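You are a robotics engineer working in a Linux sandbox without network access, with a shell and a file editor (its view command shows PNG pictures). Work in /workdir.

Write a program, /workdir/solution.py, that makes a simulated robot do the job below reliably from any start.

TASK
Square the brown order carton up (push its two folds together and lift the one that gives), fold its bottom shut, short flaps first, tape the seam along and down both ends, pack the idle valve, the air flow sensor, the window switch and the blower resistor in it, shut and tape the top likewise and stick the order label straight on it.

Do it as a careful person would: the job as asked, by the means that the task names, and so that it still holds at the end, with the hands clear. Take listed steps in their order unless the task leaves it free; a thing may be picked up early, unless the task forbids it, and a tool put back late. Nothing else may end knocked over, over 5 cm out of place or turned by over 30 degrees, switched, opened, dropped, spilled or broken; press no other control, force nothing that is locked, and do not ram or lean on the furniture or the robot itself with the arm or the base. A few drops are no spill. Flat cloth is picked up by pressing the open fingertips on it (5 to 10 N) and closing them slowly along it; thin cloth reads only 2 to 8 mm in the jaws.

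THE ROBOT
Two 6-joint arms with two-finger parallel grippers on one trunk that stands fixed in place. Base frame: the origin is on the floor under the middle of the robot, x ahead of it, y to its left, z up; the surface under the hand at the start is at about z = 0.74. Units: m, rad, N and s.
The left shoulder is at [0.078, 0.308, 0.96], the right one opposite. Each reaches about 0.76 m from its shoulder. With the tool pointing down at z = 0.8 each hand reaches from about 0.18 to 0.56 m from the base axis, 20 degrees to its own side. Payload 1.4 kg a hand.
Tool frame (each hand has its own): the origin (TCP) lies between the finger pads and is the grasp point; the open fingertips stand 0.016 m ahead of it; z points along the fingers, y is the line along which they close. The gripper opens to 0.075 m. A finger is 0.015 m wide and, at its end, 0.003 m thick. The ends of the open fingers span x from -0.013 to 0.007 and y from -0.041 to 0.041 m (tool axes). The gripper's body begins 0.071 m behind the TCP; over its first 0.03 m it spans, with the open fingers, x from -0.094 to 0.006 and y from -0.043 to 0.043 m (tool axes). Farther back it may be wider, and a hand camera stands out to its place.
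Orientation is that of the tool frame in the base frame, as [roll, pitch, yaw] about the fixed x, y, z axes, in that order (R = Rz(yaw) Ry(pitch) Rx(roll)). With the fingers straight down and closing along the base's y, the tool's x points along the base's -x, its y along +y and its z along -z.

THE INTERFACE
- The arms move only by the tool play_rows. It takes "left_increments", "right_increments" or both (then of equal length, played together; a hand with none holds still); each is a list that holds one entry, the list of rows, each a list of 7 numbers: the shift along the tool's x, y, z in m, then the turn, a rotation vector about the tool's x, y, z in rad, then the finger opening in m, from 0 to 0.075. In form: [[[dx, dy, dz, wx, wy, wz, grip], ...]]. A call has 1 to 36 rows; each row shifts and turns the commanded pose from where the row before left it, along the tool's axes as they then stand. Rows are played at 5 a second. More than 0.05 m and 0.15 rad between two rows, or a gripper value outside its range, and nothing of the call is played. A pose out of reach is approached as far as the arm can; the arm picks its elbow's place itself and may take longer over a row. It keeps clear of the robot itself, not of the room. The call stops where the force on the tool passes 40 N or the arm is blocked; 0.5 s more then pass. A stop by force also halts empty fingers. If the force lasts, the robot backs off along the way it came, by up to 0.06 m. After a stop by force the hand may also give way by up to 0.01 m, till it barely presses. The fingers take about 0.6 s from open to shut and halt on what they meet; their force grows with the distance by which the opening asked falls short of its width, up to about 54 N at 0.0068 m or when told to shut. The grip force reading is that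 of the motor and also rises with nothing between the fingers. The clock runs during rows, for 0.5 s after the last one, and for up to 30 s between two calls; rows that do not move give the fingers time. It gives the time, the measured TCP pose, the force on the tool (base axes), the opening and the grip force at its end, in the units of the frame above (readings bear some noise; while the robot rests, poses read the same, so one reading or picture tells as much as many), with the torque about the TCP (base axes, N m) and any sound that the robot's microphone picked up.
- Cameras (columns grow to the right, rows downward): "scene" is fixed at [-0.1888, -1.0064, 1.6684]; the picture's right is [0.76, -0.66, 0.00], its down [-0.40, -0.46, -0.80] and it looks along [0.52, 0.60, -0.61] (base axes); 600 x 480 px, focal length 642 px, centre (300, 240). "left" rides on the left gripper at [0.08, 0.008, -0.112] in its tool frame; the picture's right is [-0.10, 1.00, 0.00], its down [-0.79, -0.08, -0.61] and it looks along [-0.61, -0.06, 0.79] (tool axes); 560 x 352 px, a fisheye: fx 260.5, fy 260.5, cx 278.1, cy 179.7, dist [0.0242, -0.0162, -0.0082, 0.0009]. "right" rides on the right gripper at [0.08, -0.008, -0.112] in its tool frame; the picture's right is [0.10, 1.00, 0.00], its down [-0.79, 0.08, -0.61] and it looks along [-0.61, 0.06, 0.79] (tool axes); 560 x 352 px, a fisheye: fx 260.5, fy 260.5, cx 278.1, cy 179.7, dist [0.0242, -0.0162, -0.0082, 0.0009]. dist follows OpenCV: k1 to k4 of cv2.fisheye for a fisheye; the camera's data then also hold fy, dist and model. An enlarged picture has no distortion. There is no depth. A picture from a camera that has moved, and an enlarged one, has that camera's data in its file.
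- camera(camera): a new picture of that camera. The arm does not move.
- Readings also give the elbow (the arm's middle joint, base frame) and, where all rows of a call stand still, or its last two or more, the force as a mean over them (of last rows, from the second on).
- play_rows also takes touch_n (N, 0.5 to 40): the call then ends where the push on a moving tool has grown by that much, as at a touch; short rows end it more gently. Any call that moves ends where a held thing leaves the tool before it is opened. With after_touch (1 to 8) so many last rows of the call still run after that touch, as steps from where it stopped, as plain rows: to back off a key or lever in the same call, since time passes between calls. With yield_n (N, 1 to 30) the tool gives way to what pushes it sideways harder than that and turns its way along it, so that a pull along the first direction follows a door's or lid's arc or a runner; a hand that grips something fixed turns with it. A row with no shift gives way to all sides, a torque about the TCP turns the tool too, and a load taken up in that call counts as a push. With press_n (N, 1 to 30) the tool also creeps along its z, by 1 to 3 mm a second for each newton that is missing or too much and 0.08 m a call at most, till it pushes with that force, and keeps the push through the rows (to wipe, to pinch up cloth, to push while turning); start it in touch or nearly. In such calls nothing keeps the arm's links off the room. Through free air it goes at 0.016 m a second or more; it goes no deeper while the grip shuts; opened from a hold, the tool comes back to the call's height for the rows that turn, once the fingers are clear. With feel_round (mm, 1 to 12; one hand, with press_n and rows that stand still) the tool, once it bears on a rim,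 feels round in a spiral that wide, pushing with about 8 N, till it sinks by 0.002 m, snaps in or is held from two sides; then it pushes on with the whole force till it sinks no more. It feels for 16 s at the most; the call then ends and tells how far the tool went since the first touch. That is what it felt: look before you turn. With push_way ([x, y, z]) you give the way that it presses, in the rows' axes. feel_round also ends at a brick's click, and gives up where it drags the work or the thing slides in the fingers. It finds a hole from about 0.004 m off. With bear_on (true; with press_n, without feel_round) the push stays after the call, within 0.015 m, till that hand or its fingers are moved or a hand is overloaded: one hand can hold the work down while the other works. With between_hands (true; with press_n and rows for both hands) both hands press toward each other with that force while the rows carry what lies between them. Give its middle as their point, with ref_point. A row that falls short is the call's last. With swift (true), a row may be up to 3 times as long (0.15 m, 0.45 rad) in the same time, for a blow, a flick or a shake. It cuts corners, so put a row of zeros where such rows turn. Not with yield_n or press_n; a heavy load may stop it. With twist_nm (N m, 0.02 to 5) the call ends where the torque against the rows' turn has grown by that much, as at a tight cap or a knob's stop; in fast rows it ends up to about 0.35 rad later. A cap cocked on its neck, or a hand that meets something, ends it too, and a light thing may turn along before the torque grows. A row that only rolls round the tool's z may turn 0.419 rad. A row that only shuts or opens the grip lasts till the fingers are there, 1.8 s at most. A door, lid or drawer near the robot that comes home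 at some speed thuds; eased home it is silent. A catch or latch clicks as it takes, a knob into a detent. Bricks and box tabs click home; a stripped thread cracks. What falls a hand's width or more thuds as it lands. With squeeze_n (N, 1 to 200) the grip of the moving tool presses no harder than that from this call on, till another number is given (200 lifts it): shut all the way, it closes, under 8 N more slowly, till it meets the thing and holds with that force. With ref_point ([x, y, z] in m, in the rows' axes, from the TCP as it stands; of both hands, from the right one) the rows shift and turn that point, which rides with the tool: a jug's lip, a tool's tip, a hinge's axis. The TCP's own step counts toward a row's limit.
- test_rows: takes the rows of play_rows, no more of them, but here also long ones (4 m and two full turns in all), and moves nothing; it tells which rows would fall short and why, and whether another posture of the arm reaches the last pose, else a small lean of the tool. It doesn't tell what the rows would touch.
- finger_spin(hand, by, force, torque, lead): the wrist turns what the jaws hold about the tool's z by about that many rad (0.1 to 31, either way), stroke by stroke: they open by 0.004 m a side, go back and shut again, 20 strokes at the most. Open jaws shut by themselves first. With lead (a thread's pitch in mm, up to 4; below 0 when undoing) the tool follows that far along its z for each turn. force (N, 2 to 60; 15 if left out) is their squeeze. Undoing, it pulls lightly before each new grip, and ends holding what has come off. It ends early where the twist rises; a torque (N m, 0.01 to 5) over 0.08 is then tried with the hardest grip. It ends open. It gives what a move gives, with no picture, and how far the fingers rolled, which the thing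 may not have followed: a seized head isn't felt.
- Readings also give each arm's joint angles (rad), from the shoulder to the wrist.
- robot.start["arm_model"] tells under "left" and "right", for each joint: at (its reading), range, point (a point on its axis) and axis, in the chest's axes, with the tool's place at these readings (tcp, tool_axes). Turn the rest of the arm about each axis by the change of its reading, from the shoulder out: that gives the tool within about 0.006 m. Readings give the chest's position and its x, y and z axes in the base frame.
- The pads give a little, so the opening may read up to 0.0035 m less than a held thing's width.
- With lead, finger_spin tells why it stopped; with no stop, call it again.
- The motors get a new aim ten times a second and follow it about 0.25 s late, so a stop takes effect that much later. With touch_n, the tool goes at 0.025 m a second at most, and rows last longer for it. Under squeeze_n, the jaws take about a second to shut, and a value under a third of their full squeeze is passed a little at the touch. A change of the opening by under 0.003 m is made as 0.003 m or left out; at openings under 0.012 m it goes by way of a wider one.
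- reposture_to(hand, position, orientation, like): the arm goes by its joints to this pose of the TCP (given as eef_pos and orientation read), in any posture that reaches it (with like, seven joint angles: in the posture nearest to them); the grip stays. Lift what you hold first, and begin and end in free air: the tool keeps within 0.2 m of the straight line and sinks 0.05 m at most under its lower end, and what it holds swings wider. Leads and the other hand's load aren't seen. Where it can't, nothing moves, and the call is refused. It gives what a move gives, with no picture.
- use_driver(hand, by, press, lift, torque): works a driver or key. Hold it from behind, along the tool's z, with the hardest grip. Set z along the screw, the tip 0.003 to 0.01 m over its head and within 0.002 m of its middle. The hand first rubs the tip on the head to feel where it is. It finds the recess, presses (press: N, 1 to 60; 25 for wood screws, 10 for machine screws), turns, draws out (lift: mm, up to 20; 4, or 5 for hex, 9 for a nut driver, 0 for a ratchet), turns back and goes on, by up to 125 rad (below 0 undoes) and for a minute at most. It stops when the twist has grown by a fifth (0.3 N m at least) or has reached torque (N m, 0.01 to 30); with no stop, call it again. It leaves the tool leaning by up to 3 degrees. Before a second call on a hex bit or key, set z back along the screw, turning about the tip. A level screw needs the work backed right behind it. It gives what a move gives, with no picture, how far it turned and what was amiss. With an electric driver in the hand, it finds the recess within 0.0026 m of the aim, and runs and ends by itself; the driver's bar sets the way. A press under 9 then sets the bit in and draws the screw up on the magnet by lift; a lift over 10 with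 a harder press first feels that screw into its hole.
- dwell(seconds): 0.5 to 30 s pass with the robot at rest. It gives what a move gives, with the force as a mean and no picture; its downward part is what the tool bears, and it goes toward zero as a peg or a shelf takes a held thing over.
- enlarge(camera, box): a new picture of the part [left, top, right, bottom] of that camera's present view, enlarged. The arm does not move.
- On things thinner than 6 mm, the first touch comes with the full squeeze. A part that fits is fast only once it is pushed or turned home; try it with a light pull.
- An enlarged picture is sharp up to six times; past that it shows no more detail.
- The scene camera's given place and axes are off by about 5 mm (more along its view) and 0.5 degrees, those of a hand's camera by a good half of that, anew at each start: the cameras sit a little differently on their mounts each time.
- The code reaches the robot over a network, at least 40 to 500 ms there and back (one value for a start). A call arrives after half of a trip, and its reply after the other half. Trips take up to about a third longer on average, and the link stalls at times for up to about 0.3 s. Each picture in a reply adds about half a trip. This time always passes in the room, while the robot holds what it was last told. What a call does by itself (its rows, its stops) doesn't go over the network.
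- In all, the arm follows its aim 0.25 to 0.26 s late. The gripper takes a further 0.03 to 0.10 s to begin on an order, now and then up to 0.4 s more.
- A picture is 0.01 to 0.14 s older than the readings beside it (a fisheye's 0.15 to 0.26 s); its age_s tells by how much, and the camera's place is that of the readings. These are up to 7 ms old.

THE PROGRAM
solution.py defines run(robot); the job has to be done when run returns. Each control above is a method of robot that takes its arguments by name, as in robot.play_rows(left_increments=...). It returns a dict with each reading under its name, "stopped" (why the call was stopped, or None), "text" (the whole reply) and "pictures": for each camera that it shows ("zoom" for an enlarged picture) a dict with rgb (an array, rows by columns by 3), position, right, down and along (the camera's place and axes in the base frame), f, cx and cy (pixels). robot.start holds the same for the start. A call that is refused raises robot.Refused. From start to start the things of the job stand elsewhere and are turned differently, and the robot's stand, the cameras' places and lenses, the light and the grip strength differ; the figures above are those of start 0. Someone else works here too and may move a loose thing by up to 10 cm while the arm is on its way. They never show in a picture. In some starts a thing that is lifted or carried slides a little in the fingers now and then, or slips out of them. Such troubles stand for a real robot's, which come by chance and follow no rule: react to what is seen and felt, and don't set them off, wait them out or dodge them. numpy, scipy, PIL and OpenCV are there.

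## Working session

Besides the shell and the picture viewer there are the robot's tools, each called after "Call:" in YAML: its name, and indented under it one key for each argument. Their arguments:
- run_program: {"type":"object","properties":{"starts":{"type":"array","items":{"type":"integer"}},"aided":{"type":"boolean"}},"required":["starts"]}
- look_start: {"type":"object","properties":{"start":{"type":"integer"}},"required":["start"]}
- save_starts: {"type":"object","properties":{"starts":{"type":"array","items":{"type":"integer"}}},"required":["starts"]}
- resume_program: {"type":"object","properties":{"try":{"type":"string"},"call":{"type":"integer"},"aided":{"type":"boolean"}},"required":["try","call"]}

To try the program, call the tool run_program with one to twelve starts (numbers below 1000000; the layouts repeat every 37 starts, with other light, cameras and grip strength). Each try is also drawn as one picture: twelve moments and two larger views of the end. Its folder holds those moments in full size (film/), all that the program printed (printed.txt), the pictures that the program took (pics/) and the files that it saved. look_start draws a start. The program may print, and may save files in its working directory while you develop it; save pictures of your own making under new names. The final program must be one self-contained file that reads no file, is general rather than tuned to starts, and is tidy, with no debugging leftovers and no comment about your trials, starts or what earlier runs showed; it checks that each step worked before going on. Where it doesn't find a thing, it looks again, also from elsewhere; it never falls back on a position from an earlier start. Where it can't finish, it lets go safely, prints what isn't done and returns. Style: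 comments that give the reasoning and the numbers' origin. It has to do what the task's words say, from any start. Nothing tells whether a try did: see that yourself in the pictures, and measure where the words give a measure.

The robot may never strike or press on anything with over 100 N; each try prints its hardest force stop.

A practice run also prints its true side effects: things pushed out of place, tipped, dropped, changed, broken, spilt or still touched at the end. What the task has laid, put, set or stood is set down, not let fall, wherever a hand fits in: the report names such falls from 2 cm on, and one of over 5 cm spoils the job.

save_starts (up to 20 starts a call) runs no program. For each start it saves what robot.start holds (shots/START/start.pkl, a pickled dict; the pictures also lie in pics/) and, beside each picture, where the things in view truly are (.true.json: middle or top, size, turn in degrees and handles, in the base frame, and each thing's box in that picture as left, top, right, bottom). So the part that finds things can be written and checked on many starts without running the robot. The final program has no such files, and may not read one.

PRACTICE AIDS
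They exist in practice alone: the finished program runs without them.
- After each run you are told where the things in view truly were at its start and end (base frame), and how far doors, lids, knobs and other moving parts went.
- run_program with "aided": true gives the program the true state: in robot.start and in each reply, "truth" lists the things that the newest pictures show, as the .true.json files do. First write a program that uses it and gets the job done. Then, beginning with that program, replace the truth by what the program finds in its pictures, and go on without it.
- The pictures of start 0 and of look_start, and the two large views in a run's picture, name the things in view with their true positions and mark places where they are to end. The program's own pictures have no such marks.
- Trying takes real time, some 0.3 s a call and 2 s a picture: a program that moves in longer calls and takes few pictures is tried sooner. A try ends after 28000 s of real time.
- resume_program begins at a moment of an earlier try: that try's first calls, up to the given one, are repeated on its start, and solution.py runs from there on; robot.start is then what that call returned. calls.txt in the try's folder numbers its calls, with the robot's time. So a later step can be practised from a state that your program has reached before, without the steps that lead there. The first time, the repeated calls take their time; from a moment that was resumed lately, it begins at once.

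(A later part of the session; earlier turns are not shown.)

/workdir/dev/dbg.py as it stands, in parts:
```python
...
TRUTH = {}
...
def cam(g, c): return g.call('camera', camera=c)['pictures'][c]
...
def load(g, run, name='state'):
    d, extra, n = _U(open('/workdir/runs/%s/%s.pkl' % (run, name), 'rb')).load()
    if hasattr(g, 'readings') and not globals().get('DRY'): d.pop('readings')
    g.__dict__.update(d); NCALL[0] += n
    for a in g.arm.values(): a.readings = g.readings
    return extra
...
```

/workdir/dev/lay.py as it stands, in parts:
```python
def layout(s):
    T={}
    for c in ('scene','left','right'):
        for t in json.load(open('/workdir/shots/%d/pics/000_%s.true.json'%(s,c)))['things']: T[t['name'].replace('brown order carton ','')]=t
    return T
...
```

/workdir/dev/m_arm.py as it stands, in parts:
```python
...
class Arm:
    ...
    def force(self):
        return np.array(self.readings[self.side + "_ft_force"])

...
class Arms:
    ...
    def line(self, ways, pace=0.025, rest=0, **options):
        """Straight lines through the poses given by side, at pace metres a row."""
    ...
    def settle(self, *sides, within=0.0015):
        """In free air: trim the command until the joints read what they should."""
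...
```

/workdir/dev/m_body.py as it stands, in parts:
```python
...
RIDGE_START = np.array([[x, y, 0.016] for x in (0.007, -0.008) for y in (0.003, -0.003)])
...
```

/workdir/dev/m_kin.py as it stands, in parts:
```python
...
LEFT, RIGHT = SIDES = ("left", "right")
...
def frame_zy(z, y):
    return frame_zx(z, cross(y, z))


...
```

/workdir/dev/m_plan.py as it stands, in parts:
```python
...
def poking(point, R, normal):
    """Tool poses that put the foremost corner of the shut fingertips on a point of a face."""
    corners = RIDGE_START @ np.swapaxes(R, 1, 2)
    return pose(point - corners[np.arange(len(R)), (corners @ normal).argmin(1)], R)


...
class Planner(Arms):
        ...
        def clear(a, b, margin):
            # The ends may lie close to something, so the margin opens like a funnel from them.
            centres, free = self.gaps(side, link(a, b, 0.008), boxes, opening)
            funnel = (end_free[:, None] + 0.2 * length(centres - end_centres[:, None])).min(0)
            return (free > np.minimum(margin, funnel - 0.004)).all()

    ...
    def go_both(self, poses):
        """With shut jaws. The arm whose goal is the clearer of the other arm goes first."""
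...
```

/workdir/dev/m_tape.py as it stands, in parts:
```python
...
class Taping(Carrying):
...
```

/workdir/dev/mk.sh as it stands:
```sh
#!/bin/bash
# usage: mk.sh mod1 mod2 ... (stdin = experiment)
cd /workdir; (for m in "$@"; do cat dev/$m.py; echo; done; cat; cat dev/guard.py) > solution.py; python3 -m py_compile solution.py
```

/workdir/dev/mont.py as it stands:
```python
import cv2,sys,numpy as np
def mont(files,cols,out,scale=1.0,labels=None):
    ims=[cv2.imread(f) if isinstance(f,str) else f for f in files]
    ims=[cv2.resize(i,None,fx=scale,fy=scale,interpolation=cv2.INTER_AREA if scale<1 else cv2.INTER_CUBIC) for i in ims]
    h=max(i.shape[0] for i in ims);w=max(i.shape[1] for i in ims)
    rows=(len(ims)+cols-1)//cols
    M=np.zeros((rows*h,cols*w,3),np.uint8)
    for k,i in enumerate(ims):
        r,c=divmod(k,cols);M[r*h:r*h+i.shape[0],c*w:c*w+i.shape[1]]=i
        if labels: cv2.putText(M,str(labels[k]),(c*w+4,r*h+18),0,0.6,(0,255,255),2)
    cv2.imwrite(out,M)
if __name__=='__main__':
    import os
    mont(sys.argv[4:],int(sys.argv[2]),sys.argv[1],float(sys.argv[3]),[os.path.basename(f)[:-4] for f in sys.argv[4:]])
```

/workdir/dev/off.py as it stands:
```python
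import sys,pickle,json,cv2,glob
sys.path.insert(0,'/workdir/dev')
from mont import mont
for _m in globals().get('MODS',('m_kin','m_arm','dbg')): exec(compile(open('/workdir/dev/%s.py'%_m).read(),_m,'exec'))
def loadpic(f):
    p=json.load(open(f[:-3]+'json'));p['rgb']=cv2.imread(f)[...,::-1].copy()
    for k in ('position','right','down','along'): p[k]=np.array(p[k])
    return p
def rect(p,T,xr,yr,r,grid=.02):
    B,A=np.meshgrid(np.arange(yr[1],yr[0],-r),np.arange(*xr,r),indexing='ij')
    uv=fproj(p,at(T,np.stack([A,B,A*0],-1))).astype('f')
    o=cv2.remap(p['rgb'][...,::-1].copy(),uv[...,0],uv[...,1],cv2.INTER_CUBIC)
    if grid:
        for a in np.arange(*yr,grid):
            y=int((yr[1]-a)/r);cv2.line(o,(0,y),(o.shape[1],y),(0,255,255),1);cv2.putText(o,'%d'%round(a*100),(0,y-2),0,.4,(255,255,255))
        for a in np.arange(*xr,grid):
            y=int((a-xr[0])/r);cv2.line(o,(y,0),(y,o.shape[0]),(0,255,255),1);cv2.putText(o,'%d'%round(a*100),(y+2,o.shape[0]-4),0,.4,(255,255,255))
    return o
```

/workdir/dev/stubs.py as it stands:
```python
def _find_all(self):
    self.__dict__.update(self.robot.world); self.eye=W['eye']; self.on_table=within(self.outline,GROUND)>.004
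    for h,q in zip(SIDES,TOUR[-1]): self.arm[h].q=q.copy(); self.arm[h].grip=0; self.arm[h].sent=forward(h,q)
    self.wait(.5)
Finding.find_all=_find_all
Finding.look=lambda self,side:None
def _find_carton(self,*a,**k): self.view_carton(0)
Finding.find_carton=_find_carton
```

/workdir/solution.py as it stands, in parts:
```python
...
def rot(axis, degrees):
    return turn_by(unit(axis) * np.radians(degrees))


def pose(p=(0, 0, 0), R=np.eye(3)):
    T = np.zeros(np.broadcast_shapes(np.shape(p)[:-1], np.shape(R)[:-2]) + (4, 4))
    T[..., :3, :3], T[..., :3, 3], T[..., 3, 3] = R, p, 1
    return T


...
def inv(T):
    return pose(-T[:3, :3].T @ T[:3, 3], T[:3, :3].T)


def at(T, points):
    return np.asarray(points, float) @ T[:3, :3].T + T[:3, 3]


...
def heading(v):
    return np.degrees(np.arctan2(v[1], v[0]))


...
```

```bash
cd /workdir && ls runs | tr '\n' ' '; ls runs/023_start12 runs/012_start12; ls tmp/*.py | tr '\n' ' '; for r in runs/0{08,09,10,11,12,13,14,15,16}_*; do echo == $r; head -c 700 $r/printed.txt; done
```

```text
003_start0 004_start2 005_start12 006_start12 007_start12 008_start12 008_start15 009_start12 010_start12 011_start12 012_start12 013_start12 014_start12 015_start12 016_start12 017_start12 018_start12 019_start12 020_start12 021_start12 022_start12 023_start12 024_start12 025_start12 026_start12 027_start12 028_start12 029_start12 030_start12 031_start12 032_start12 033_start12 034_start12 035_start12 036_start12 037_start12 038_start12 039_start12 040_start12 041_start12 042_start12 043_start12 044_start12 045_start12 046_start12 047_start12 048_start12 049_start12 050_start12 050_start20 050_start23 050_start3 050_start30 050_start7 051_start12 051_start30 051_start7 052_start12 052_start30 052_start7 runs/012_start12:
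calls.txt
film
film.png
pics
printed.txt
solution.py
state.pkl

runs/023_start12:
calls.txt
film
film.png
pics
printed.txt
solution.py
state.pkl
tmp/c1.py tmp/c2.py tmp/c3.py tmp/c4.py tmp/c5.py tmp/c6.py tmp/c7.py tmp/run.py tmp/run_tape.py tmp/s.py tmp/s2.py tmp/t.py tmp/v1.py tmp/v2.py tmp/v3.py tmp/v4.py tmp/worlds.py tmp/worlds2.py tmp/worlds3.py == runs/008_start12
== runs/008_start15
== runs/009_start12
 left t=6.0 cmd [0.4325 0.1506 0.7567] err mm [-7.2  1.7  4.1] deg [0.1 1.3 0. ] F [-2.1  3.4 12.4] gap 0.0 42.3
 right t=6.0 cmd [ 0.5121 -0.3027  0.7596] err mm [-4.8 -2.5 -2.1] deg [ 0.   0.7 -0.3] F [-0.7 -0.3  4.3] gap 0.0 43.1
   t=6.0 bbf=0 fbf=0 lbf=0 rbf=-0 ltf=0 rtf=-0 bw=178 lw=2 rw=2 None None None
 left t=8.6 cmd [0.4325 0.1506 0.7567] err mm [-7.2  1.7  4.1] deg [-0.   1.4  0.1] F [-1.5  3.  12.2] gap 0.0 42.6
 right t=8.6 cmd [ 0.5035 -0.2535  0.7596] err mm [ 1.5 -7.1 -1.1] deg [-0.8 -0.6 -0.2] F [ 4.8 -3.7 -1.4] gap 0.0 42.4
   t=8.6 bbf=0 fbf=0 lbf=0 rbf=-0 ltf=0 rtf=-0 bw=178 lw=2 rw=2 None None None
 left t=9.9 cmd [0.4325 0.1506 0.7567] err mm [-7.3  1.8  4.1] deg [-0.  == runs/010_start12
 left t=13.3 cmd [0.4383 0.1465 0.7567] err mm [-7.4 -0.8  5. ] deg [-0.4  1.5 -0.3] F [-5.7 11.9 11.8] gap 0.0 42.9
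8 right t=13.3 cmd [ 0.5052 -0.2633  0.7926] err mm [-3.6  1.7  0.1] deg [-0.1  1.3 -0.2] F [ 0.2 -7.1 -1.8] gap 0.0 42.7
   t=13.3 bbf=0 fbf=0 lbf=0 rbf=-0 btf=0 ftf=0 ltf=0 bw=178 lw=2 None None None
 left t=15.0 cmd [0.4383 0.1465 0.7567] err mm [-7.4 -1.5  5.4] deg [-0.5  1.3 -0.4] F [-5.1 13.4 13.1] gap 0.0 42.5
11 right t=15.0 cmd [ 0.5052 -0.2633  0.7926] err mm [-3.4  3.   1.8] deg [ 0.1  1.3 -0.2] F [ 3.  -9.4 -3.3] gap 0.0 42.5
   t=15.0 bbf=0 fbf=0 lbf=0 rbf=-0 btf=0 ftf=0 ltf=0 bw=178 lw=2 None None None
 left t=16.8 cmd [0.4383 0.1465 0.7567] err mm [-6.9 -2.3  5.== runs/011_start12
   !! margin right -0.226 (array([-0.1483,  1.3235,  0.2402,  1.7625,  0.5016, -0.3702]), np.float64(-0.014173008223834271))
   !! margin right -0.201 (array([-0.1483,  1.3488,  0.2402,  1.7371,  0.5016, -0.3702]), np.float64(-0.01096906881953097))
[-125.9    0.3    8.5] [306.6  -3.1   3.6] [-1.2 -0.2  6.7] [-0.8  0.9  5.7]
h 0.011 [281.3  -0.7  12.9]
[-41.2 -12.4  51.4] [188.2 -45.8  67.1] [ -5.  -13.1  -0.9]
   t=12.3 bbf=0 fbf=-0 lbf=0 rbf=-0 btf=0 ftf=0 ltf=0 bw=172 lw=8 rw=8 None None None
SAVED state.pkl after call 12
== runs/012_start12
[-131.    -2.5    6.9] [310.4  -4.5   3.9] [-3.6  3.4 13. ] [-1.8 -0.7  7.2]
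h 0.011 [281.3  -2.1  10.8]
5 [-129.9   -2.9    7.1] [273.   -3.1  11.3] [ 7.3 -5.3 -2.6]
   t=9.9 bbf=0 fbf=0 lbf=0 rbf=-0 btf=0 ftf=0 ltf=0 bw=178 lw=2 None None None
10 [-128.9   -3.1    7.3] [270.2  -7.2  32.7] [ 2.9 -8.7 -3.4]
   t=12.6 bbf=0 fbf=0 lbf=0 rbf=-0 btf=0 ftf=0 ltf=0 bw=178 lw=2 None None None
15 [-127.5   -3.3    7.3] [267.1  -6.8  35. ] [  3.  -13.7  -2.4]
   t=14.3 bbf=0 fbf=0 lbf=0 rbf=-0 btf=0 ftf=0 ltf=0 bw=170 lw=10 None None None
20 [-130.8   -2.5    7. ] [269.6  -5.8  55.1] [ 7.2 -5.3 -1.1]
   t=15.6 bbf=0 fbf=-0 lbf=0 rbf=-0 btf=0 ftf=0 ltf=0 bw=173 lw=7 None None None
35 [-130.8   -2.5   == runs/013_start12
   t=28.9 bbf=-0 fbf=0 lbf=-0 rbf=0 btf=0 ltf=0 rtf=-0 bw=91 lw=89 rw=89 None None None
   t=30.7 bbf=-0 fbf=0 lbf=-0 rbf=0 btf=0 ftf=0 ltf=0 bw=154 lw=26 rw=26 None None None
   t=41.4 bbf=-0 fbf=0 lbf=-0 rbf=0 btf=0 ftf=0 ltf=0 bw=154 lw=26 rw=26 None None None
   t=45.9 bbf=-0 fbf=0 lbf=-0 rbf=0 btf=0 ltf=0 rtf=-0 bw=154 lw=26 rw=26 None None None
   t=48.8 bbf=-0 fbf=0 lbf=-0 rbf=0 btf=0 ftf=0 ltf=0 bw=154 lw=26 None None None
   t=54.4 bbf=-0 fbf=0 lbf=-0 rbf=0 btf=0 ftf=0 ltf=0 rtf=-0 bw=154 lw=26 None None None
   t=58.3 bbf=-0 fbf=0 lbf=-0 rbf=0 btf=0 ftf=0 ltf=0 bw=154 lw=26 rw=26 None None None
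   t=61.6 bbf=-0 fbf=0 lbf=-0 rbf=0 btf=0 ftf=0 ltf=0 rtf=-0 bw=154 lw=26 None None None== runs/014_start12
   t=29.1 bbf=-0 fbf=0 lbf=-0 rbf=0 btf=0 ftf=0 ltf=0 rtf=-0 bw=93 lw=87 rw=87 [0.463, 0.028, 0.743] -79.0 0
105 [ 70.3   2.4 174.9] [-0.4 -2.4  3.3]
   t=33.1 bbf=-0 fbf=0 lbf=-0 rbf=0 btf=0 ltf=0 rtf=-0 bw=77 lw=103 rw=103 [0.464, 0.027, 0.744] -80.0 1
   t=37.2 bbf=-0 fbf=0 lbf=-0 rbf=0 btf=0 ltf=0 rtf=-0 bw=118 lw=62 rw=62 [0.465, 0.026, 0.743] -80.0 0
115 [ 37.2   1.3 163.5] [-0.5 -0.9  3.4]
   t=41.1 bbf=-0 fbf=0 lbf=-0 rbf=0 btf=0 ltf=0 rtf=-0 bw=65 lw=115 rw=115 [0.465, 0.026, 0.744] -80.0 1
   t=45.2 bbf=-0 fbf=0 lbf=-0 rbf=0 ftf=0 ltf=0 rtf=-0 bw=117 lw=63 rw=63 [0.465, 0.025, 0.743] -80.0 0
125 [ 16.6   4.3 149.3] [ 0.3 -1.6  3.9]
   t=49.9 bbf=-0 fbf=0 lbf=-0 rbf=0 btf=0 ltf=0 rt== runs/015_start12
   t=29.1 bbf=-0 fbf=0 lbf=-0 rbf=0 btf=0 ftf=0 ltf=0 rtf=-0 bw=92 lw=88 rw=88 [0.464, 0.025, 0.743] -79.0 0
   t=30.7 bbf=-0 fbf=0 lbf=-0 rbf=0 btf=0 ltf=0 rtf=-0 bw=96 lw=84 rw=84 [0.46, 0.043, 0.743] -80.0 0
   !! margin left -0.502 (array([-0.0587,  0.9636,  3.1744, -2.0381, -0.2673, -1.4175]), np.float64(0.4616218578832192))
Traceback (most recent call last):
  File "solution.py", line 193, in run
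    g.go(left=[fl(-40,.08)]);angles(g)
    ~~~~^^^^^^^^^^^^^^^^^^^^
  File "s== runs/016_start12
   t=29.3 bbf=-0 fbf=0 lbf=-0 rbf=0 btf=0 ftf=0 ltf=0 rtf=-0 bw=91 lw=89 rw=89 [0.465, 0.025, 0.743] -79.0 0
30 [-135.5 -100.2   19.9] [-0.7  4.3  3.3]
   t=36.7 bbf=0 fbf=0 lbf=5 rbf=0 btf=0 ftf=0 ltf=0 rtf=-0 bw=91 lw=89 rw=89 [0.465, 0.038, 0.743] -75.0 0
60 [-113.4  -75.5   29.4] [-2.4  2.7 -4.4]
   t=38.2 bbf=0 fbf=0 lbf=4 rbf=0 btf=0 ftf=0 ltf=0 rtf=-0 bw=83 lw=97 rw=97 [0.485, 0.018, 0.743] -73.0 0
90 [-106.7  -49.8   28.3] [-4.4  1.1  2.9]
   t=39.6 bbf=0 fbf=0 lbf=3 rbf=0 btf=0 
```

View /workdir/runs/052_start30/film.png

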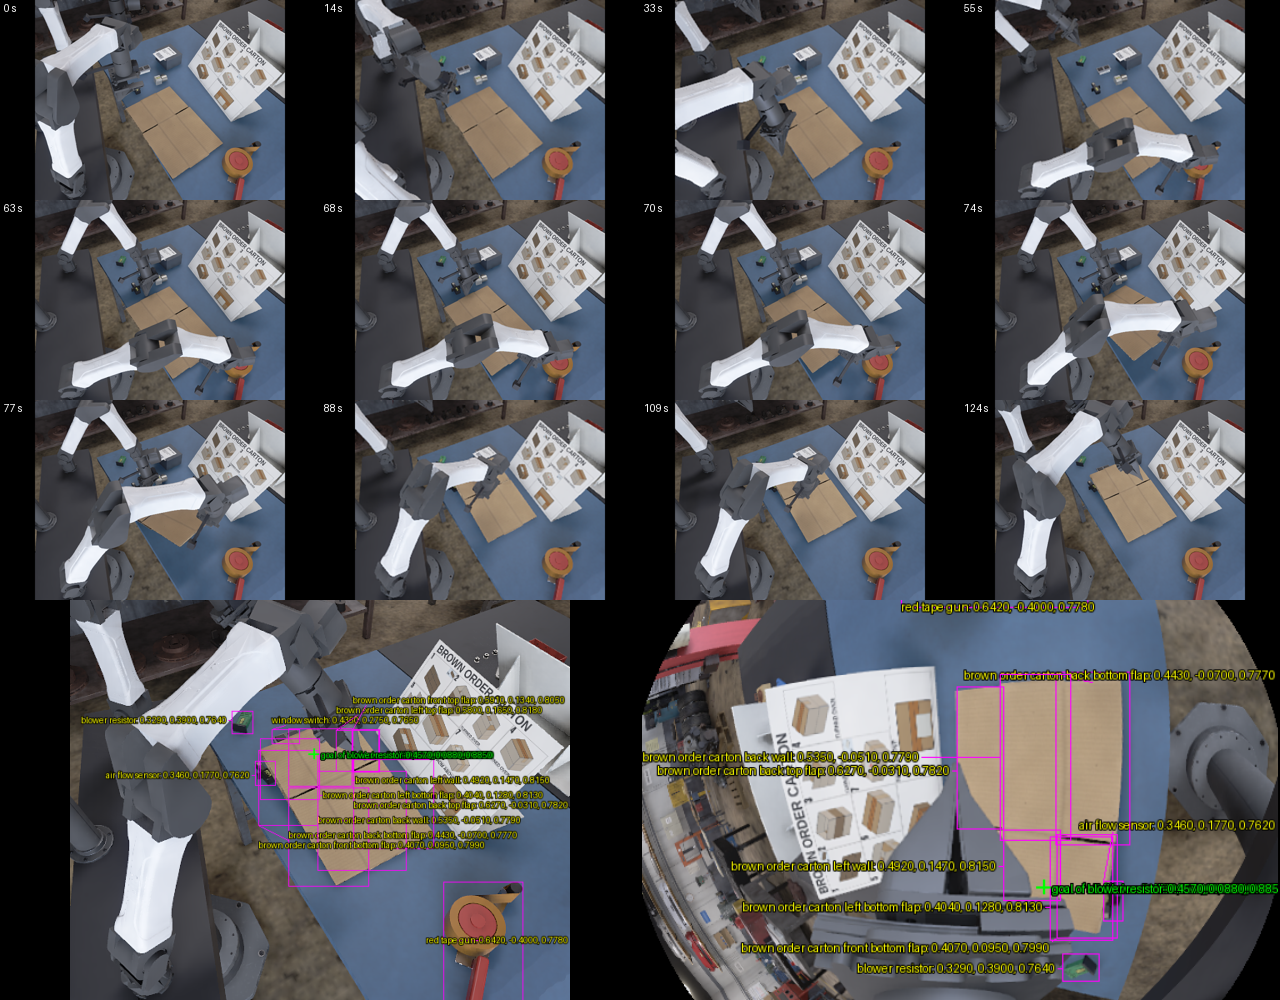

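```bash
cd /workdir && sed -n '/^def run/,$p' runs/023_start12/solution.py | head -50; grep -n "^def \|^class " runs/023_start12/solution.py | tail -8; sed -n '/^def run/,$p' runs/012_start12/solution.py | head -40; cut -c1-200 runs/012_start12/printed.txt | sed 's/[a-z]*f=-\?0 //g; s/None//g' | paste - - | head -20;  grep -A1 " right t" runs/010_start12/printed.txt | sed 's/[a-z]*f=-\?0 //g; s/None//g' | grep -v '^--' | paste - - | cut -c1-220
```

```text
def run(robot):
    g=Arms(robot); e=load(g,'022_start12'); R=g.arm['right']; L=g.arm['left']
    B=e['B']; u=unit(B[:3,0]*[1,1,0]);v=cross(Z,u); zt=.744
    c=B[:3,3]-.03*v; c[2]=zt+.088
    RR=frame_zy(-u-Z*1.0+.3*v,-u); RL=frame_zy(u-Z*1.0+.3*v,-u)
    g.line({'right':[held_at(c+.19*u+.05*Z,RR),held_at(c+.145*u,RR)],'left':[held_at(c-.19*u+.05*Z,RL),held_at(c-.145*u,RL)]},grip={'right':0,'left':0})
    g.settle(*SIDES)
    P=lambda m:{'right':held_at(m+.124*u,RR),'left':held_at(m-.124*u,RL)}
    g.line(P(c),pace=.005)
    g.stay(SIDES,5,push={'right':-5*u,'left':5*u}); rep(g,'right');rep(g,'left');box_true(g)
    R.weight=L.weight=.55
    for dz in (.03,.06,.09,.11,.125): g.line(P(c+dz*Z+.25*dz*v),pace=.008); box_true(g)
    for k in range(3): g.wait(.5); box_true(g)
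    rep(g,'right');rep(g,'left')
    m=c+.03*v; m[2]=zt+.165
    g.line(P(m),pace=.006);box_true(g)
    R.weight=L.weight=0
    g.stay(SIDES,5,push={'right':0*u,'left':0*u})
    g.line({'right':[pose(.04*u)@R.aim,pose(.06*u+.06*Z)@R.aim],'left':[pose(-.04*u)@L.aim,pose(-.06*u+.06*Z)@L.aim]},pace=.015)
    B=box_true(g); save(g,B=B)
import os as _os, sys as _sys, threading as _th
def _kill():
    print('WATCHDOG'); _sys.stdout.flush(); _os._exit(3)
_t = _th.Timer(float(globals().get('LIMIT', 900)), _kill); _t.daemon = True; _t.start()
418:def save(g, name='state', **extra):
425:def load(g, run, name='state'):
436:def box_true(g):
443:def box_of(TRUTH):
458:def gun_pose(roller,t,alpha):
461:def grasp_T(beta,x=-.05,z=-.003):
464:def run(robot):
485:def _kill():
def run(robot):
    g=Rig(robot)
    t=g.truth['inside']; Rc=rot(Z,t['yaw']); u,v=Rc[:,0],Rc[:,1]
    zt=t['top'][2]-.089
    C=pose(np.array([*t['top'][:2],zt])+.0445*v,Rc)
    tp=lambda h:(at(inv(C),at(g.meas(h),[0,0,.016]))*1000).round(1)
    RL=frame_zy(u-Z*2+.7*v,-u); RR=frame_zy(-u-Z*1.7+.6*v,-u)
    g.go(left=tip(at(C,[-.135,0,.12]),RL),right=tip(at(C,[.31,0,.12]),RR),grips={'left':0,'right':0})
    g.go(left=tip(at(C,[-.128,0.005,.003]),RL),right=tip(at(C,[.31,0,-.004]),RR),step=.015)
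    z0=tp('right')[2]/1000; print(tp('left'),tp('right'),g.force('left'),g.force('right'))
    hh=.011
    g.go(right=[tip(at(C,[.305,0,z0+hh]),RR),tip(at(C,[.28,0,z0+hh]),RR)],step=.005)
    print('h',hh,tp('right'))
    for f in (5,10,15,20,25):
        g.go(right=tip(at(C,[.278,0,z0+hh+.02*(f>5)]),RR),left=g.aim['left'],hold=4,step=.004,push={'right':-f*u,'left':f*u*.7-Z*f*.3})
        print(f,tp('left'),tp('right'),g.force('right'));angles(g)
        if g.truth['left wall']['now']>7: break
    for a in (20,35,50,70,90,50):
        r=.165
        g.go(right=tip(at(C,[.112+r*np.cos(np.radians(a)),0,z0+r*np.sin(np.radians(a))]),frame_zy(-u-Z*1.7*(1-a/200)+v*.6,-u)),left=g.aim['left'],step=.01,push={'right':-3*u,'left':0*u})
        print(a,tp('left'),tp('right'),g.force('right'));angles(g)
    g.save(C=C)
import os as _os, sys as _sys, threading as _th
def _kill():
    print('WATCHDOG'); _sys.stdout.flush(); _os._exit(3)
_t = _th.Timer(float(globals().get('LIMIT', 900)), _kill); _t.daemon = True; _t.start()
[-131.    -2.5    6.9] [310.4  -4.5   3.9] [-3.6  3.4 13. ] [-1.8 -0.7  7.2]	h 0.011 [281.3  -2.1  10.8]
5 [-129.9   -2.9    7.1] [273.   -3.1  11.3] [ 7.3 -5.3 -2.6]	   t=9.9 bw=178 lw=2   
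10 [-128.9   -3.1    7.3] [270.2  -7.2  32.7] [ 2.9 -8.7 -3.4]	   t=12.6 bw=178 lw=2   
15 [-127.5   -3.3    7.3] [267.1  -6.8  35. ] [  3.  -13.7  -2.4]	   t=14.3 bw=170 lw=10   
20 [-130.8   -2.5    7. ] [269.6  -5.8  55.1] [ 7.2 -5.3 -1.1]	   t=15.6 bw=173 lw=7   
35 [-130.8   -2.5    7. ] [262.7  -0.8  92.4] [ 6.7 -7.5  1. ]	   t=17.2 bw=173 lw=7   
50 [-131.    -2.4    6.9] [251.4  16.1 131.8] [ 8.2 -9.7  1.5]	   t=18.9 bw=173 lw=7   
70 [-130.9   -2.4    7. ] [167.9   7.7 166.8] [ 6.8 -4.   1.2]	   t=20.8 bw=111 lw=69 rw=69   
90 [-131.2   -2.3    6.9] [112.9   2.9 179.3] [ 6.4 -5.4  2.2]	   t=22.7 bw=92 lw=88 rw=88   
50 [-131.1   -2.3    6.9] [211.2   7.3 140. ] [-5.6 -1.   2.4]	   t=25.8 bw=128 lw=52 rw=52   
SAVED state.pkl after call 21	
8 right t=13.3 cmd [ 0.5052 -0.2633  0.7926] err mm [-3.6  1.7  0.1] deg [-0.1  1.3 -0.2] F [ 0.2 -7.1 -1.8] gap 0.0 42.7	   t=13.3 bw=178 lw=2   
11 right t=15.0 cmd [ 0.5052 -0.2633  0.7926] err mm [-3.4  3.   1.8] deg [ 0.1  1.3 -0.2] F [ 3.  -9.4 -3.3] gap 0.0 42.5	   t=15.0 bw=178 lw=2   
14 right t=16.8 cmd [ 0.5052 -0.2633  0.7926] err mm [-2.7  4.6  4.6] deg [ 0.2  1.2 -0.1] F [  1.7 -11.9  -2.4] gap 0.0 42.4	   t=16.8 bw=178 lw=2   
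17 right t=18.4 cmd [ 0.5052 -0.2633  0.7926] err mm [-2.5  5.7  7.3] deg [ 0.4  1.1 -0.3] F [  6.1 -13.9  -2.2] gap 0.0 41.8	   t=18.4 bw=178 lw=2   
20 right t=20.1 cmd [ 0.5052 -0.2633  0.7926] err mm [-2.9  6.8  7.1] deg [ 0.5  1.2 -0.1] F [  2.2 -16.7  -1.6] gap 0.0 42.5	   t=20.1 bw=178 lw=2   
23 right t=21.8 cmd [ 0.5052 -0.2633  0.7926] err mm [-2.7  7.9  8.4] deg [ 0.8  1.3 -0.1] F [  3.3 -19.5  -1.5] gap 0.0 42.1	   t=21.8 bw=178 lw=2   
26 right t=23.5 cmd [ 0.5052 -0.2633  0.7926] err mm [-2.5  9.2 11.4] deg [ 1.   1.4 -0.4] F [  5.2 -22.7  -0.3] gap 0.0 42.4	   t=23.5 bw=178 lw=2   
29 right t=25.3 cmd [ 0.5052 -0.2633  0.7926] err mm [-1.6 11.  14.4] deg [ 1.3  1.2 -0.3] F [  2.6 -24.3  -0.4] gap 0.0 42.8	   t=25.3 bw=178 lw=2   
```

```bash
cd /workdir && cat > tmp/t.py <<'E'
MODS=open('dev/mods').read().split()+['lay'];exec(open('dev/off.py').read())
from collections import defaultdict
D=defaultdict(list);Sz={}
for s in range(37):
    L=layout(s)
    if 'brown order carton' not in L: continue
    c=L['brown order carton']; o=np.array(c['centre']); 
    if 'back wall' not in L: continue
    yaw=heading(np.array(L['back wall']['centre'])-o); C=pose((*o[:2],L['idle valve']['foot_top_z'][0]),rot(Z,yaw))
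    for k,t in L.items():
        if 'wall' in k or 'bottom' in k or k=='brown order carton':
            D[k].append(np.r_[at(inv(C),t['centre']),at(inv(C),t.get('pivot',t['centre']))]);Sz[k]=t
for k in D: print(k,len(D[k]),(np.mean(D[k],0)*1000).round(1),Sz[k].get('size'))
print(Sz['back wall']);print(Sz['brown order carton'])
E
python3 tmp/t.py; sed -n '/^def run/,/^import/p' runs/013_start12/solution.py | head -24;  sed -n '/^def run/,/^import/p' runs/011_start12/solution.py | head -24; ls runs/0{09,10,11,12}_start12/pics | grep zoom.png
```

```text
brown order carton 34 [ 0.  -0.   1.7  0.  -0.   1.7] [0.24, 0.101, 0.004]
front bottom flap 34 [ -0.  -93.8   1.7  -0.  -50.5   1.7] None
back bottom flap 34 [169.8 -93.9  11.5 169.8 -50.8  11.5] None
left bottom flap 34 [-35.2 -89.8   8.6 -35.2 -46.7   8.6] None
right bottom flap 18 [205.  -90.1   4.8 205.1 -46.9   4.8] None
back wall 34 [170.   -0.   11.5 289.9  -0.2   9.6] None
left wall 34 [-35.1   0.1   8.6  49.9   0.1   9.9] None
right wall 10 [205.4  -0.2   4.9 120.1  -0.3   3.4] None
{'name': 'brown order carton back wall', 'centre': [0.429, -0.384, 0.76], 'moves': 'turns', 'axis': [-0.86, -0.51, 0.0], 'pivot': [0.49, -0.487, 0.758], 'now': 178.0, 'shut_open': [90.0, 0.0], 'box': [133, 85, 279, 189]}
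{'name': 'brown order carton', 'centre': [0.341, -0.238, 0.75], 'size': [0.24, 0.101, 0.004], 'yaw': -59.0, 'tilt': 0, 'foot_top_z': [0.748, 0.751]}
def run(robot):
    g=Rig(robot); C=g.load('/workdir/runs/012_start12/state.pkl')['C']; u,v=C[:3,0],C[:3,1]
    tp=lambda h:(at(inv(C),at(g.meas(h),[0,0,.016]))*1000).round(1)
    RR=frame_zy(-u-Z*.9+v*.6,-u); RL=frame_zy(u-Z*.9+.7*v,-u)
    arc=lambda a,r=.165:tip(at(C,[.112+r*np.cos(np.radians(a)),0,.004+r*np.sin(np.radians(a))]),RR)
    g.go(right=[arc(70),arc(90)],left=tip(at(C,[-.128,0.005,.003]),RL),step=.01,push={'right':0*u});angles(g)
    g.go(right=tip(at(C,[.25,0,.2]),RR));angles(g)
    g.take(robot.dwell(seconds=10));angles(g)
    for a in (100,110,120):
        g.go(right=[tip(at(C,[.27,0,.12]),RR),tip(at(C,[.112+.125*np.tan(np.radians(90-a)),0,.125]),RR)],step=.015);angles(g)
        g.go(right=tip(at(C,[.25,0,.13]),RR),step=.015);angles(g)
        g.take(robot.dwell(seconds=5));angles(g)
    g.go(left=tip(at(C,[-.25,0.005,.2]),RL))
    g.save(C=C)
import os as _os, sys as _sys, threading as _th
def run(robot):
    g=Rig(robot)
    t=g.truth['inside']; Rc=rot(Z,t['yaw']); u,v=Rc[:,0],Rc[:,1]
    zt=t['top'][2]-.089
    C=pose(np.array([*t['top'][:2],zt])+.0445*v,Rc)
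    zoomat(g,at(C,[.29,-.09,0]),100);zoomat(g,at(C,[.08,-.11,0]),100);zoomat(g,at(C,[-.12,-.09,0]),100)
    tp=lambda h:(at(inv(C),at(g.meas(h),[0,0,.016]))*1000).round(1)
    RL=frame_zy(u-Z*1.7,-u); RR=frame_zy(-u-Z*1.7,-u)
    g.go(left=tip(at(C,[-.135,0,.12]),RL),right=tip(at(C,[.31,0,.12]),RR),grips={'left':0,'right':0})
    g.go(left=tip(at(C,[-.13,0.005,.003]),RL),right=tip(at(C,[.31,0,-.004]),RR),step=.015)
    z0=tp('right')[2]/1000; print(tp('left'),tp('right'),g.force('left'),g.force('right'))
    for hh in (.011,.009,.007,.005,.003):
        g.go(right=[tip(at(C,[.305,0,z0+hh]),RR),tip(at(C,[.275,0,z0+hh]),RR)],step=.005)
        print('h',hh,tp('right'))
        g.go(right=g.aim['right'],left=g.aim['left'],hold=4,push={'right':-12*u,'left':12*u})
        g.zoom('right',[200,90,360,210])
        g.go(right=tip(at(C,[.275,0,z0+.03]),RR),left=g.aim['left'],step=.004,push={'right':-28*u,'left':24*u})
        print(tp('left'),tp('right'),g.force('right'));angles(g)
        if g.truth['left wall']['now']>5: break
        g.go(right=tip(at(C,[.275,0,z0+hh]),RR),left=g.aim['left'],step=.005,push={'right':0*u,'left':0*u})
    g.zoom('left',[200,90,360,210])
    g.save(C=C)
import os as _os, sys as _sys, threading as _th
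002_zoom.png
003_zoom.png
004_zoom.png
010_zoom.png
014_zoom.png
```

```bash
cd /workdir && python3 dev/mont.py tmp/a.png 3 1 runs/011_start12/pics/*zoom.png; grep -l "A box\|fold" -r start0/*.txt 2>/dev/null; ls start0
```

```text
pics
```

View /workdir/tmp/a.png

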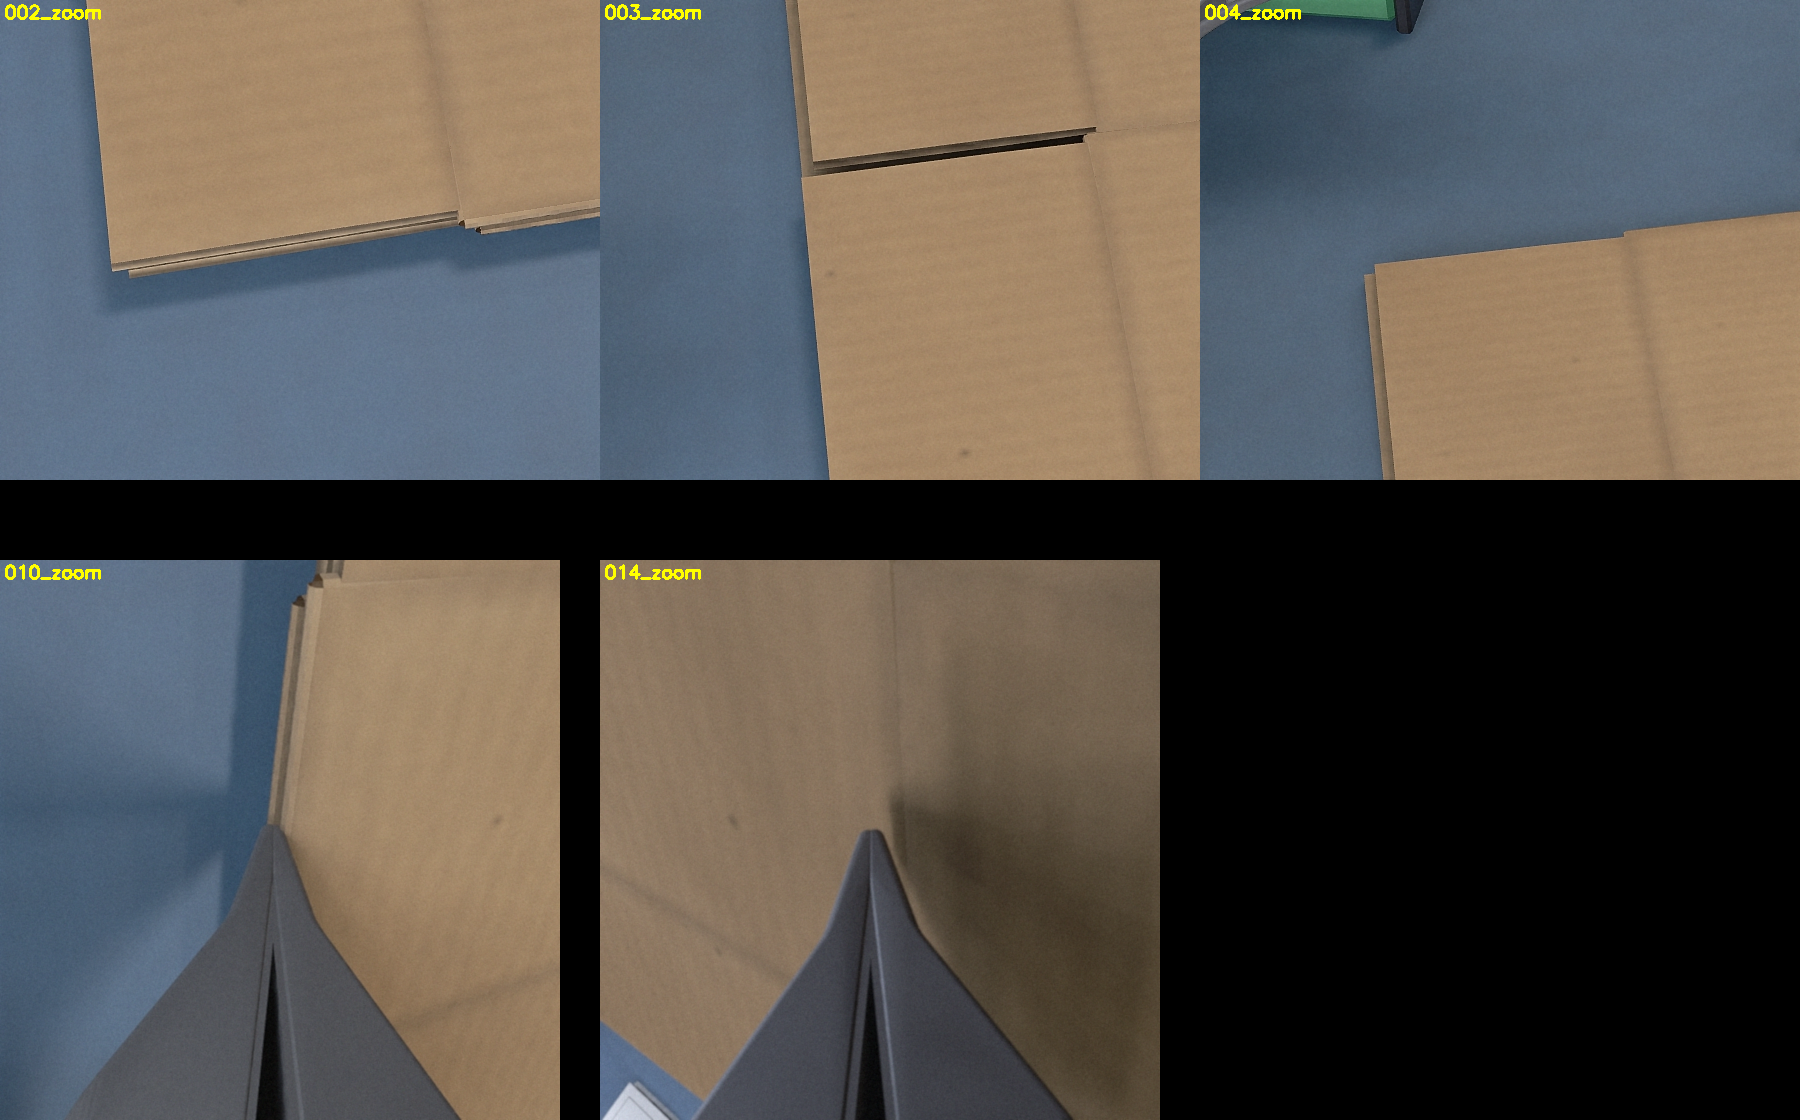

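```bash
cd /workdir && cat > tmp/run.py <<'E'
def run(robot):
    g=Taping(robot); load(g,'052_start12','found'); flat=g.flat; u=flat[:3,0]
    def att(inward,tilt,aside): return flat[:3,:3]@frame_zy(inward*np.tan(np.radians(tilt))*X+np.tan(np.radians(aside))*Y-Z,-X)
    def P(x,z,R): return poking(at(flat,(x,0,z)),R[None],Z)[0]
    def tp(h): c=at(inv(flat)@g.arm[h].tool,RIDGE_START); return (c[c[:,2].argmin()]*1000).round(1)
    def lw():
        for c in ('scene','left','right'):
            TRUTH.clear(); cam(g,c)
            for k in ('left wall','right wall','back wall'):
                if k in TRUTH: return min(TRUTH[k]['now'],180-TRUTH[k]['now'])
        return 0
    RL,RR=att(1,30,15),att(-1,30,15)
    g.go_both({LEFT:P(-.14,.03,RL),RIGHT:P(.31,.03,RR)}); g.line({LEFT:P(-.14,.016,RL),RIGHT:P(.31,.016,RR)},pace=.004); g.settle(*SIDES)
    for z in np.arange(.014,-.007,-.002):
        g.line({LEFT:P(-.14,z,RL),RIGHT:P(.31,z,RR)},rest=1); print('%.0f'%(z*1000),*[(tp(h),g.arm[h].force[2]) for h in SIDES])
    for tl,zl,tr,zr in ((30,0,30,.009),(30,0,30,.006),(30,0,30,.003),(30,0,20,.004),(30,0,10,.004),(45,0,45,.009),(45,0,45,.006),(45,0,45,.003),(45,0,20,.004),(45,0,10,.004),(20,0,20,.004)):
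        RL,RR=att(1,tl,15),att(-1,tr,15)
        g.line({LEFT:P(-.135,.02,RL),RIGHT:P(.31,.02,RR)}); g.line({LEFT:P(-.131,.002,RL),RIGHT:P(.305,zr+.002,RR)},pace=.004); g.settle(RIGHT,within=.0007)
        g.line({RIGHT:P(.292,zr+.002,RR)},pace=.003); print(tl,tr,zr,tp(LEFT),tp(RIGHT),end=' :')
        for f in (6,12,18,24):
            g.line({RIGHT:P(.291,zr+.002+.02*(f>6),RR),LEFT:g.arm[LEFT].aim},pace=.005,rest=4,push={RIGHT:-f*u,LEFT:f*.9*u-2*Z}); a=lw()
            print(' | %d: %.0f (%.0f %.0f, %.0f %.0f)'%(f,a,*tp(LEFT)[::2],*tp(RIGHT)[::2]),end='')
            if a>6: break
        print()
        g.line({RIGHT:P(.291,zr+.002,RR),LEFT:g.arm[LEFT].aim},pace=.005,push={RIGHT:0*u,LEFT:0*u}); g.line({RIGHT:P(.305,zr+.002,RR)},pace=.005)
        g.line({LEFT:P(-.126,.002,RL)},pace=.003); g.line({LEFT:P(-.14,.004,RL)},pace=.005)
E
dev/mk.sh $(cat dev/mods) < tmp/run.py && python3 dev/dry.py 12
```

```text
12:  => ok (sim 308 cpu 1)
```

Call:
resume_program:
  try: "052_start12"
  call: 22
  aided: true

```text
start 12: the program ran to its end; ended at 281 s after 214 calls; force stops 0; side effects: wj carton back bottom is still touched; picture: runs/053_start12/film.png
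truly, at the start (base frame, m): idle valve middle [0.483, 0.214, 0.759], turned 80.0 degrees; brown order carton inside top [0.418, 0.004, 0.829], turned -80.0 degrees; air flow sensor middle [0.234, 0.353, 0.754], turned 81.0 degrees; window switch middle [0.346, 0.389, 0.756], turned 45.0 degrees; blower resistor middle [0.275, 0.27, 0.756], turned 174.0 degrees; order label middle [0.566, 0.279, 0.816], turned -80.0 degrees; brown order carton front bottom flap middle [0.37, -0.005, 0.743], turned to 0.0 degrees (shut 90.0, open 0.0); brown order carton left bottom flap middle [0.367, 0.03, 0.749], turned to 0.0 degrees (shut 90.0, open 0.0); brown order carton back bottom flap middle [0.4, -0.172, 0.752], turned to 0.0 degrees (shut 90.0, open 0.0); brown order carton left wall middle [0.456, 0.046, 0.749], turned to 2.0 degrees (shut 90.0, open 0.0); brown order carton right bottom flap middle [0.41, -0.206, 0.746], turned to -0.0 degrees (shut 90.0, open 0.0); brown order carton back wall middle [0.492, -0.155, 0.752], turned to 178.0 degrees (shut 90.0, open 0.0); brown order carton right wall middle [0.498, -0.19, 0.746], turned to 2.0 degrees (shut 90.0, open 0.0); brown order carton left top flap middle [0.544, 0.062, 0.749], turned to 0.0 degrees (shut 90.0, open 0.0); brown order carton front top flap middle [0.554, 0.028, 0.743], turned to 0.0 degrees (shut 90.0, open 0.0); label feeder middle [0.592, 0.284, 0.778], turned -80.0 degrees
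truly, at the end (base frame, m): idle valve middle [0.483, 0.223, 0.759], turned 68.0 degrees; brown order carton inside top [0.59, -0.149, 0.83], turned -76.0 degrees; air flow sensor middle [0.234, 0.353, 0.754], turned 81.0 degrees; window switch middle [0.346, 0.389, 0.756], turned 45.0 degrees; blower resistor middle [0.275, 0.27, 0.756], turned 174.0 degrees; order label middle [0.566, 0.279, 0.816], turned -80.0 degrees; brown order carton back bottom flap middle [0.582, -0.326, 0.752], turned to 1.0 degrees (shut 90.0, open 0.0); brown order carton front bottom flap middle [0.542, -0.161, 0.744], turned to 1.2 degrees (shut 90.0, open 0.0); brown order carton right bottom flap middle [0.594, -0.359, 0.746], turned to -0.6 degrees (shut 90.0, open 0.0); brown order carton left bottom flap middle [0.537, -0.126, 0.751], turned to -0.9 degrees (shut 90.0, open 0.0); brown order carton back wall middle [0.673, -0.304, 0.753], turned to 178.0 degrees (shut 90.0, open 0.0); brown order carton left wall middle [0.625, -0.105, 0.75], turned to 2.0 degrees (shut 90.0, open 0.0); label feeder middle [0.592, 0.284, 0.778], turned -80.0 degrees; brown order carton back top flap middle [0.764, -0.282, 0.752], turned to -0.1 degrees (shut 90.0, open 0.0); brown order carton front top flap middle [0.724, -0.117, 0.743], turned to 0.3 degrees (shut 90.0, open 0.0); brown order carton left top flap middle [0.712, -0.084, 0.749], turned to 0.0 degrees (shut 90.0, open 0.0)
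truly, parts that move: brown order carton front bottom flap turns from 90 (shut) to 0 (open) degrees: 0 at the start, 0 to 1.2 on the way, 1.2 at the end; brown order carton left bottom flap turns from 90 (shut) to 0 (open) degrees: 0 at the start, -2.3 to 0.4 on the way, -0.9 at the end; brown order carton back bottom flap turns from 90 (shut) to 0 (open) degrees: 0 at the start, -1.1 to 3 on the way, 1 at the end; brown order carton left wall turns from 90 (shut) to 0 (open) degrees: 2 at the start, 2 to 3.4 on the way, 2 at the end; brown order carton right bottom flap turns from 90 (shut) to 0 (open) degrees: -0 at the start, -0.6 to -0 on the way, -0.6 at the end; brown order carton back wall turns from 90 (shut) to 0 (open) degrees: 178 at the start, 176.6 to 178 on the way, 178 at the end; brown order carton right wall turns from 90 (shut) to 0 (open) degrees: 2 at the start, 2 to 2 on the way, 2 at the end; brown order carton left top flap turns from 90 (shut) to 0 (open) degrees: 0 at the start, 0 to 0 on the way, 0 at the end
.2]), np.float64(2.9)) (array([308.4,  -2.7,   5.5]), np.float64(1.6))
6 (array([-142.3,   -0.5,    5.9]), np.float64(2.1)) (array([308.2,  -3.6,   3.3]), np.float64(2.1))
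4 (array([-142.2,   -0.6,    3.4]), np.float64(1.9)) (array([308. ,  -3.8,   1.7]), np.float64(3.2))
2 (array([-142.2,   -0.8,    0.7]), np.float64(3.5)) (array([308. ,  -3.7,   1.8]), np.float64(2.9))
0 (array([-142.1,   -0.3,   -0.3]), np.float64(3.4)) (array([308.1,  -3.7,   1.6]), np.float64(3.8))
-2 (array([-142. ,   -0.4,   -0.4]), np.float64(5.0)) (array([308. ,  -3.7,   1.6]), np.float64(3.6))
-4 (array([-141.5,   -0.7,   -0.6]), np.float64(4.7)) (array([307.9,  -3.7,   1.4]), np.float64(5.0))
-6 (array([-140.9,   -1. ,   -0.5]), np.float64(6.1)) (array([307.9,  -3.7,   1.3]), np.float64(5.9))
30 30 0.009 [-131.3   -1.1    2.8] [293.7   0.1  11.1] : | 6: 2 (-127 1, 288 11) | 12: 2 (-92 18, 226 48) | 18: 2 (-68 33, 195 61) | 24: 2 (-45 48, 165 78)
30 30 0.006 [-130.2    0.5    2.4] [297.4   2.8   9.7] : | 6: 2 (-118 6, 259 14) | 12: 2 (-91 18, 223 41) | 18: 2 (-67 33, 192 56) | 24: 2 (-45 49, 161 73)
30 30 0.003 [-131.3    0.5    1.8] [300.5   2.9   9.1] : | 6: 2 (-117 5, 266 12) | 12: 2 (-90 18, 228 29) | 18: 2 (-67 33, 195 42) | 24: 2 (-45 48, 164 58)
30 20 0.004 [-132.1   -0.5    1.5] [303.8   1.3  10.5] : | 6: 2 (-115 5, 266 11) | 12: 2 (-90 19, 222 23) | 18: 2 (-67 32, 187 35) | 24: 2 (-44 48, 155 50)
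30 10 0.004 [-132.3   -2.     0.2] [293.7   3.5  11.7] : | 6: 2 (-116 4, 288 12) | 12: 2 (-90 18, 243 17) | 18: 2 (-67 32, 206 24) | 24: 2 (-44 46, 170 35)
45 45 0.009 [-129.1   -2.4    3.7] [287.8   0.1  12.7] : | 6: 2 (-122 1, 261 14) | 12: 2 (-104 11, 228 26) | 18: 2 (-87 24, 200 41) | 24: 2 (-73 36, 173 58)
45 45 0.006 [-132.    -4.8    0.4] [296.6  -6.1  10.8] : | 6: 2 (-122 1, 280 12) | 12: 2 (-105 11, 247 24) | 18: 2 (-89 22, 219 40) | 24: 2 (-72 34, 192 55)
45 45 0.003 [-133.1   -3.7    0.4] [294.2   3.    9.5] : | 6: 2 (-126 1, 266 11) | 12: 2 (-105 11, 235 21) | 18: 2 (-88 22, 206 35) | 24: 2 (-72 34, 179 50)
45 20 0.004 [-132.7   -4.4    0.4] [311.9  -1.6   1.8] : | 6: 2 (-125 1, 280 3) | 12: 2 (-105 11, 241 18) | 18: 2 (-88 22, 205 29) | 24: 2 (-73 34, 172 42)
45 10 0.004 [-133.5   -4.7    0.4] [288.   -1.8   3.7] : | 6: 2 (-125 1, 254 4) | 12: 3 (-106 12, 214 27) | 18: 2 (-89 24, 177 36) | 24: 2 (-73 36, 142 49)
20 20 0.004 [-131.5    2.1    0.4] [301.1  -2.4  10.8] : | 6: 2 (-110 5, 265 12) | 12: 2 (-83 18, 223 25) | 18: 2 (-54 33, 187 36) | 24: 2 (-27 49, 156 50)
```

```bash
cd /workdir && python3 - <<'E'
import cv2,glob,numpy as np
f=sorted(glob.glob('runs/053_start12/pics/*scene.png'))[:7]; print(f)
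cv2.imwrite('tmp/a.png',np.vstack([np.hstack([cv2.imread(x)[60:400,100:540] for x in f[i:i+3]]) for i in (1,4)]))
E
```

```text
['runs/053_start12/pics/057_scene.png', 'runs/053_start12/pics/059_scene.png', 'runs/053_start12/pics/061_scene.png', 'runs/053_start12/pics/063_scene.png', 'runs/053_start12/pics/077_scene.png', 'runs/053_start12/pics/079_scene.png', 'runs/053_start12/pics/081_scene.png']
```

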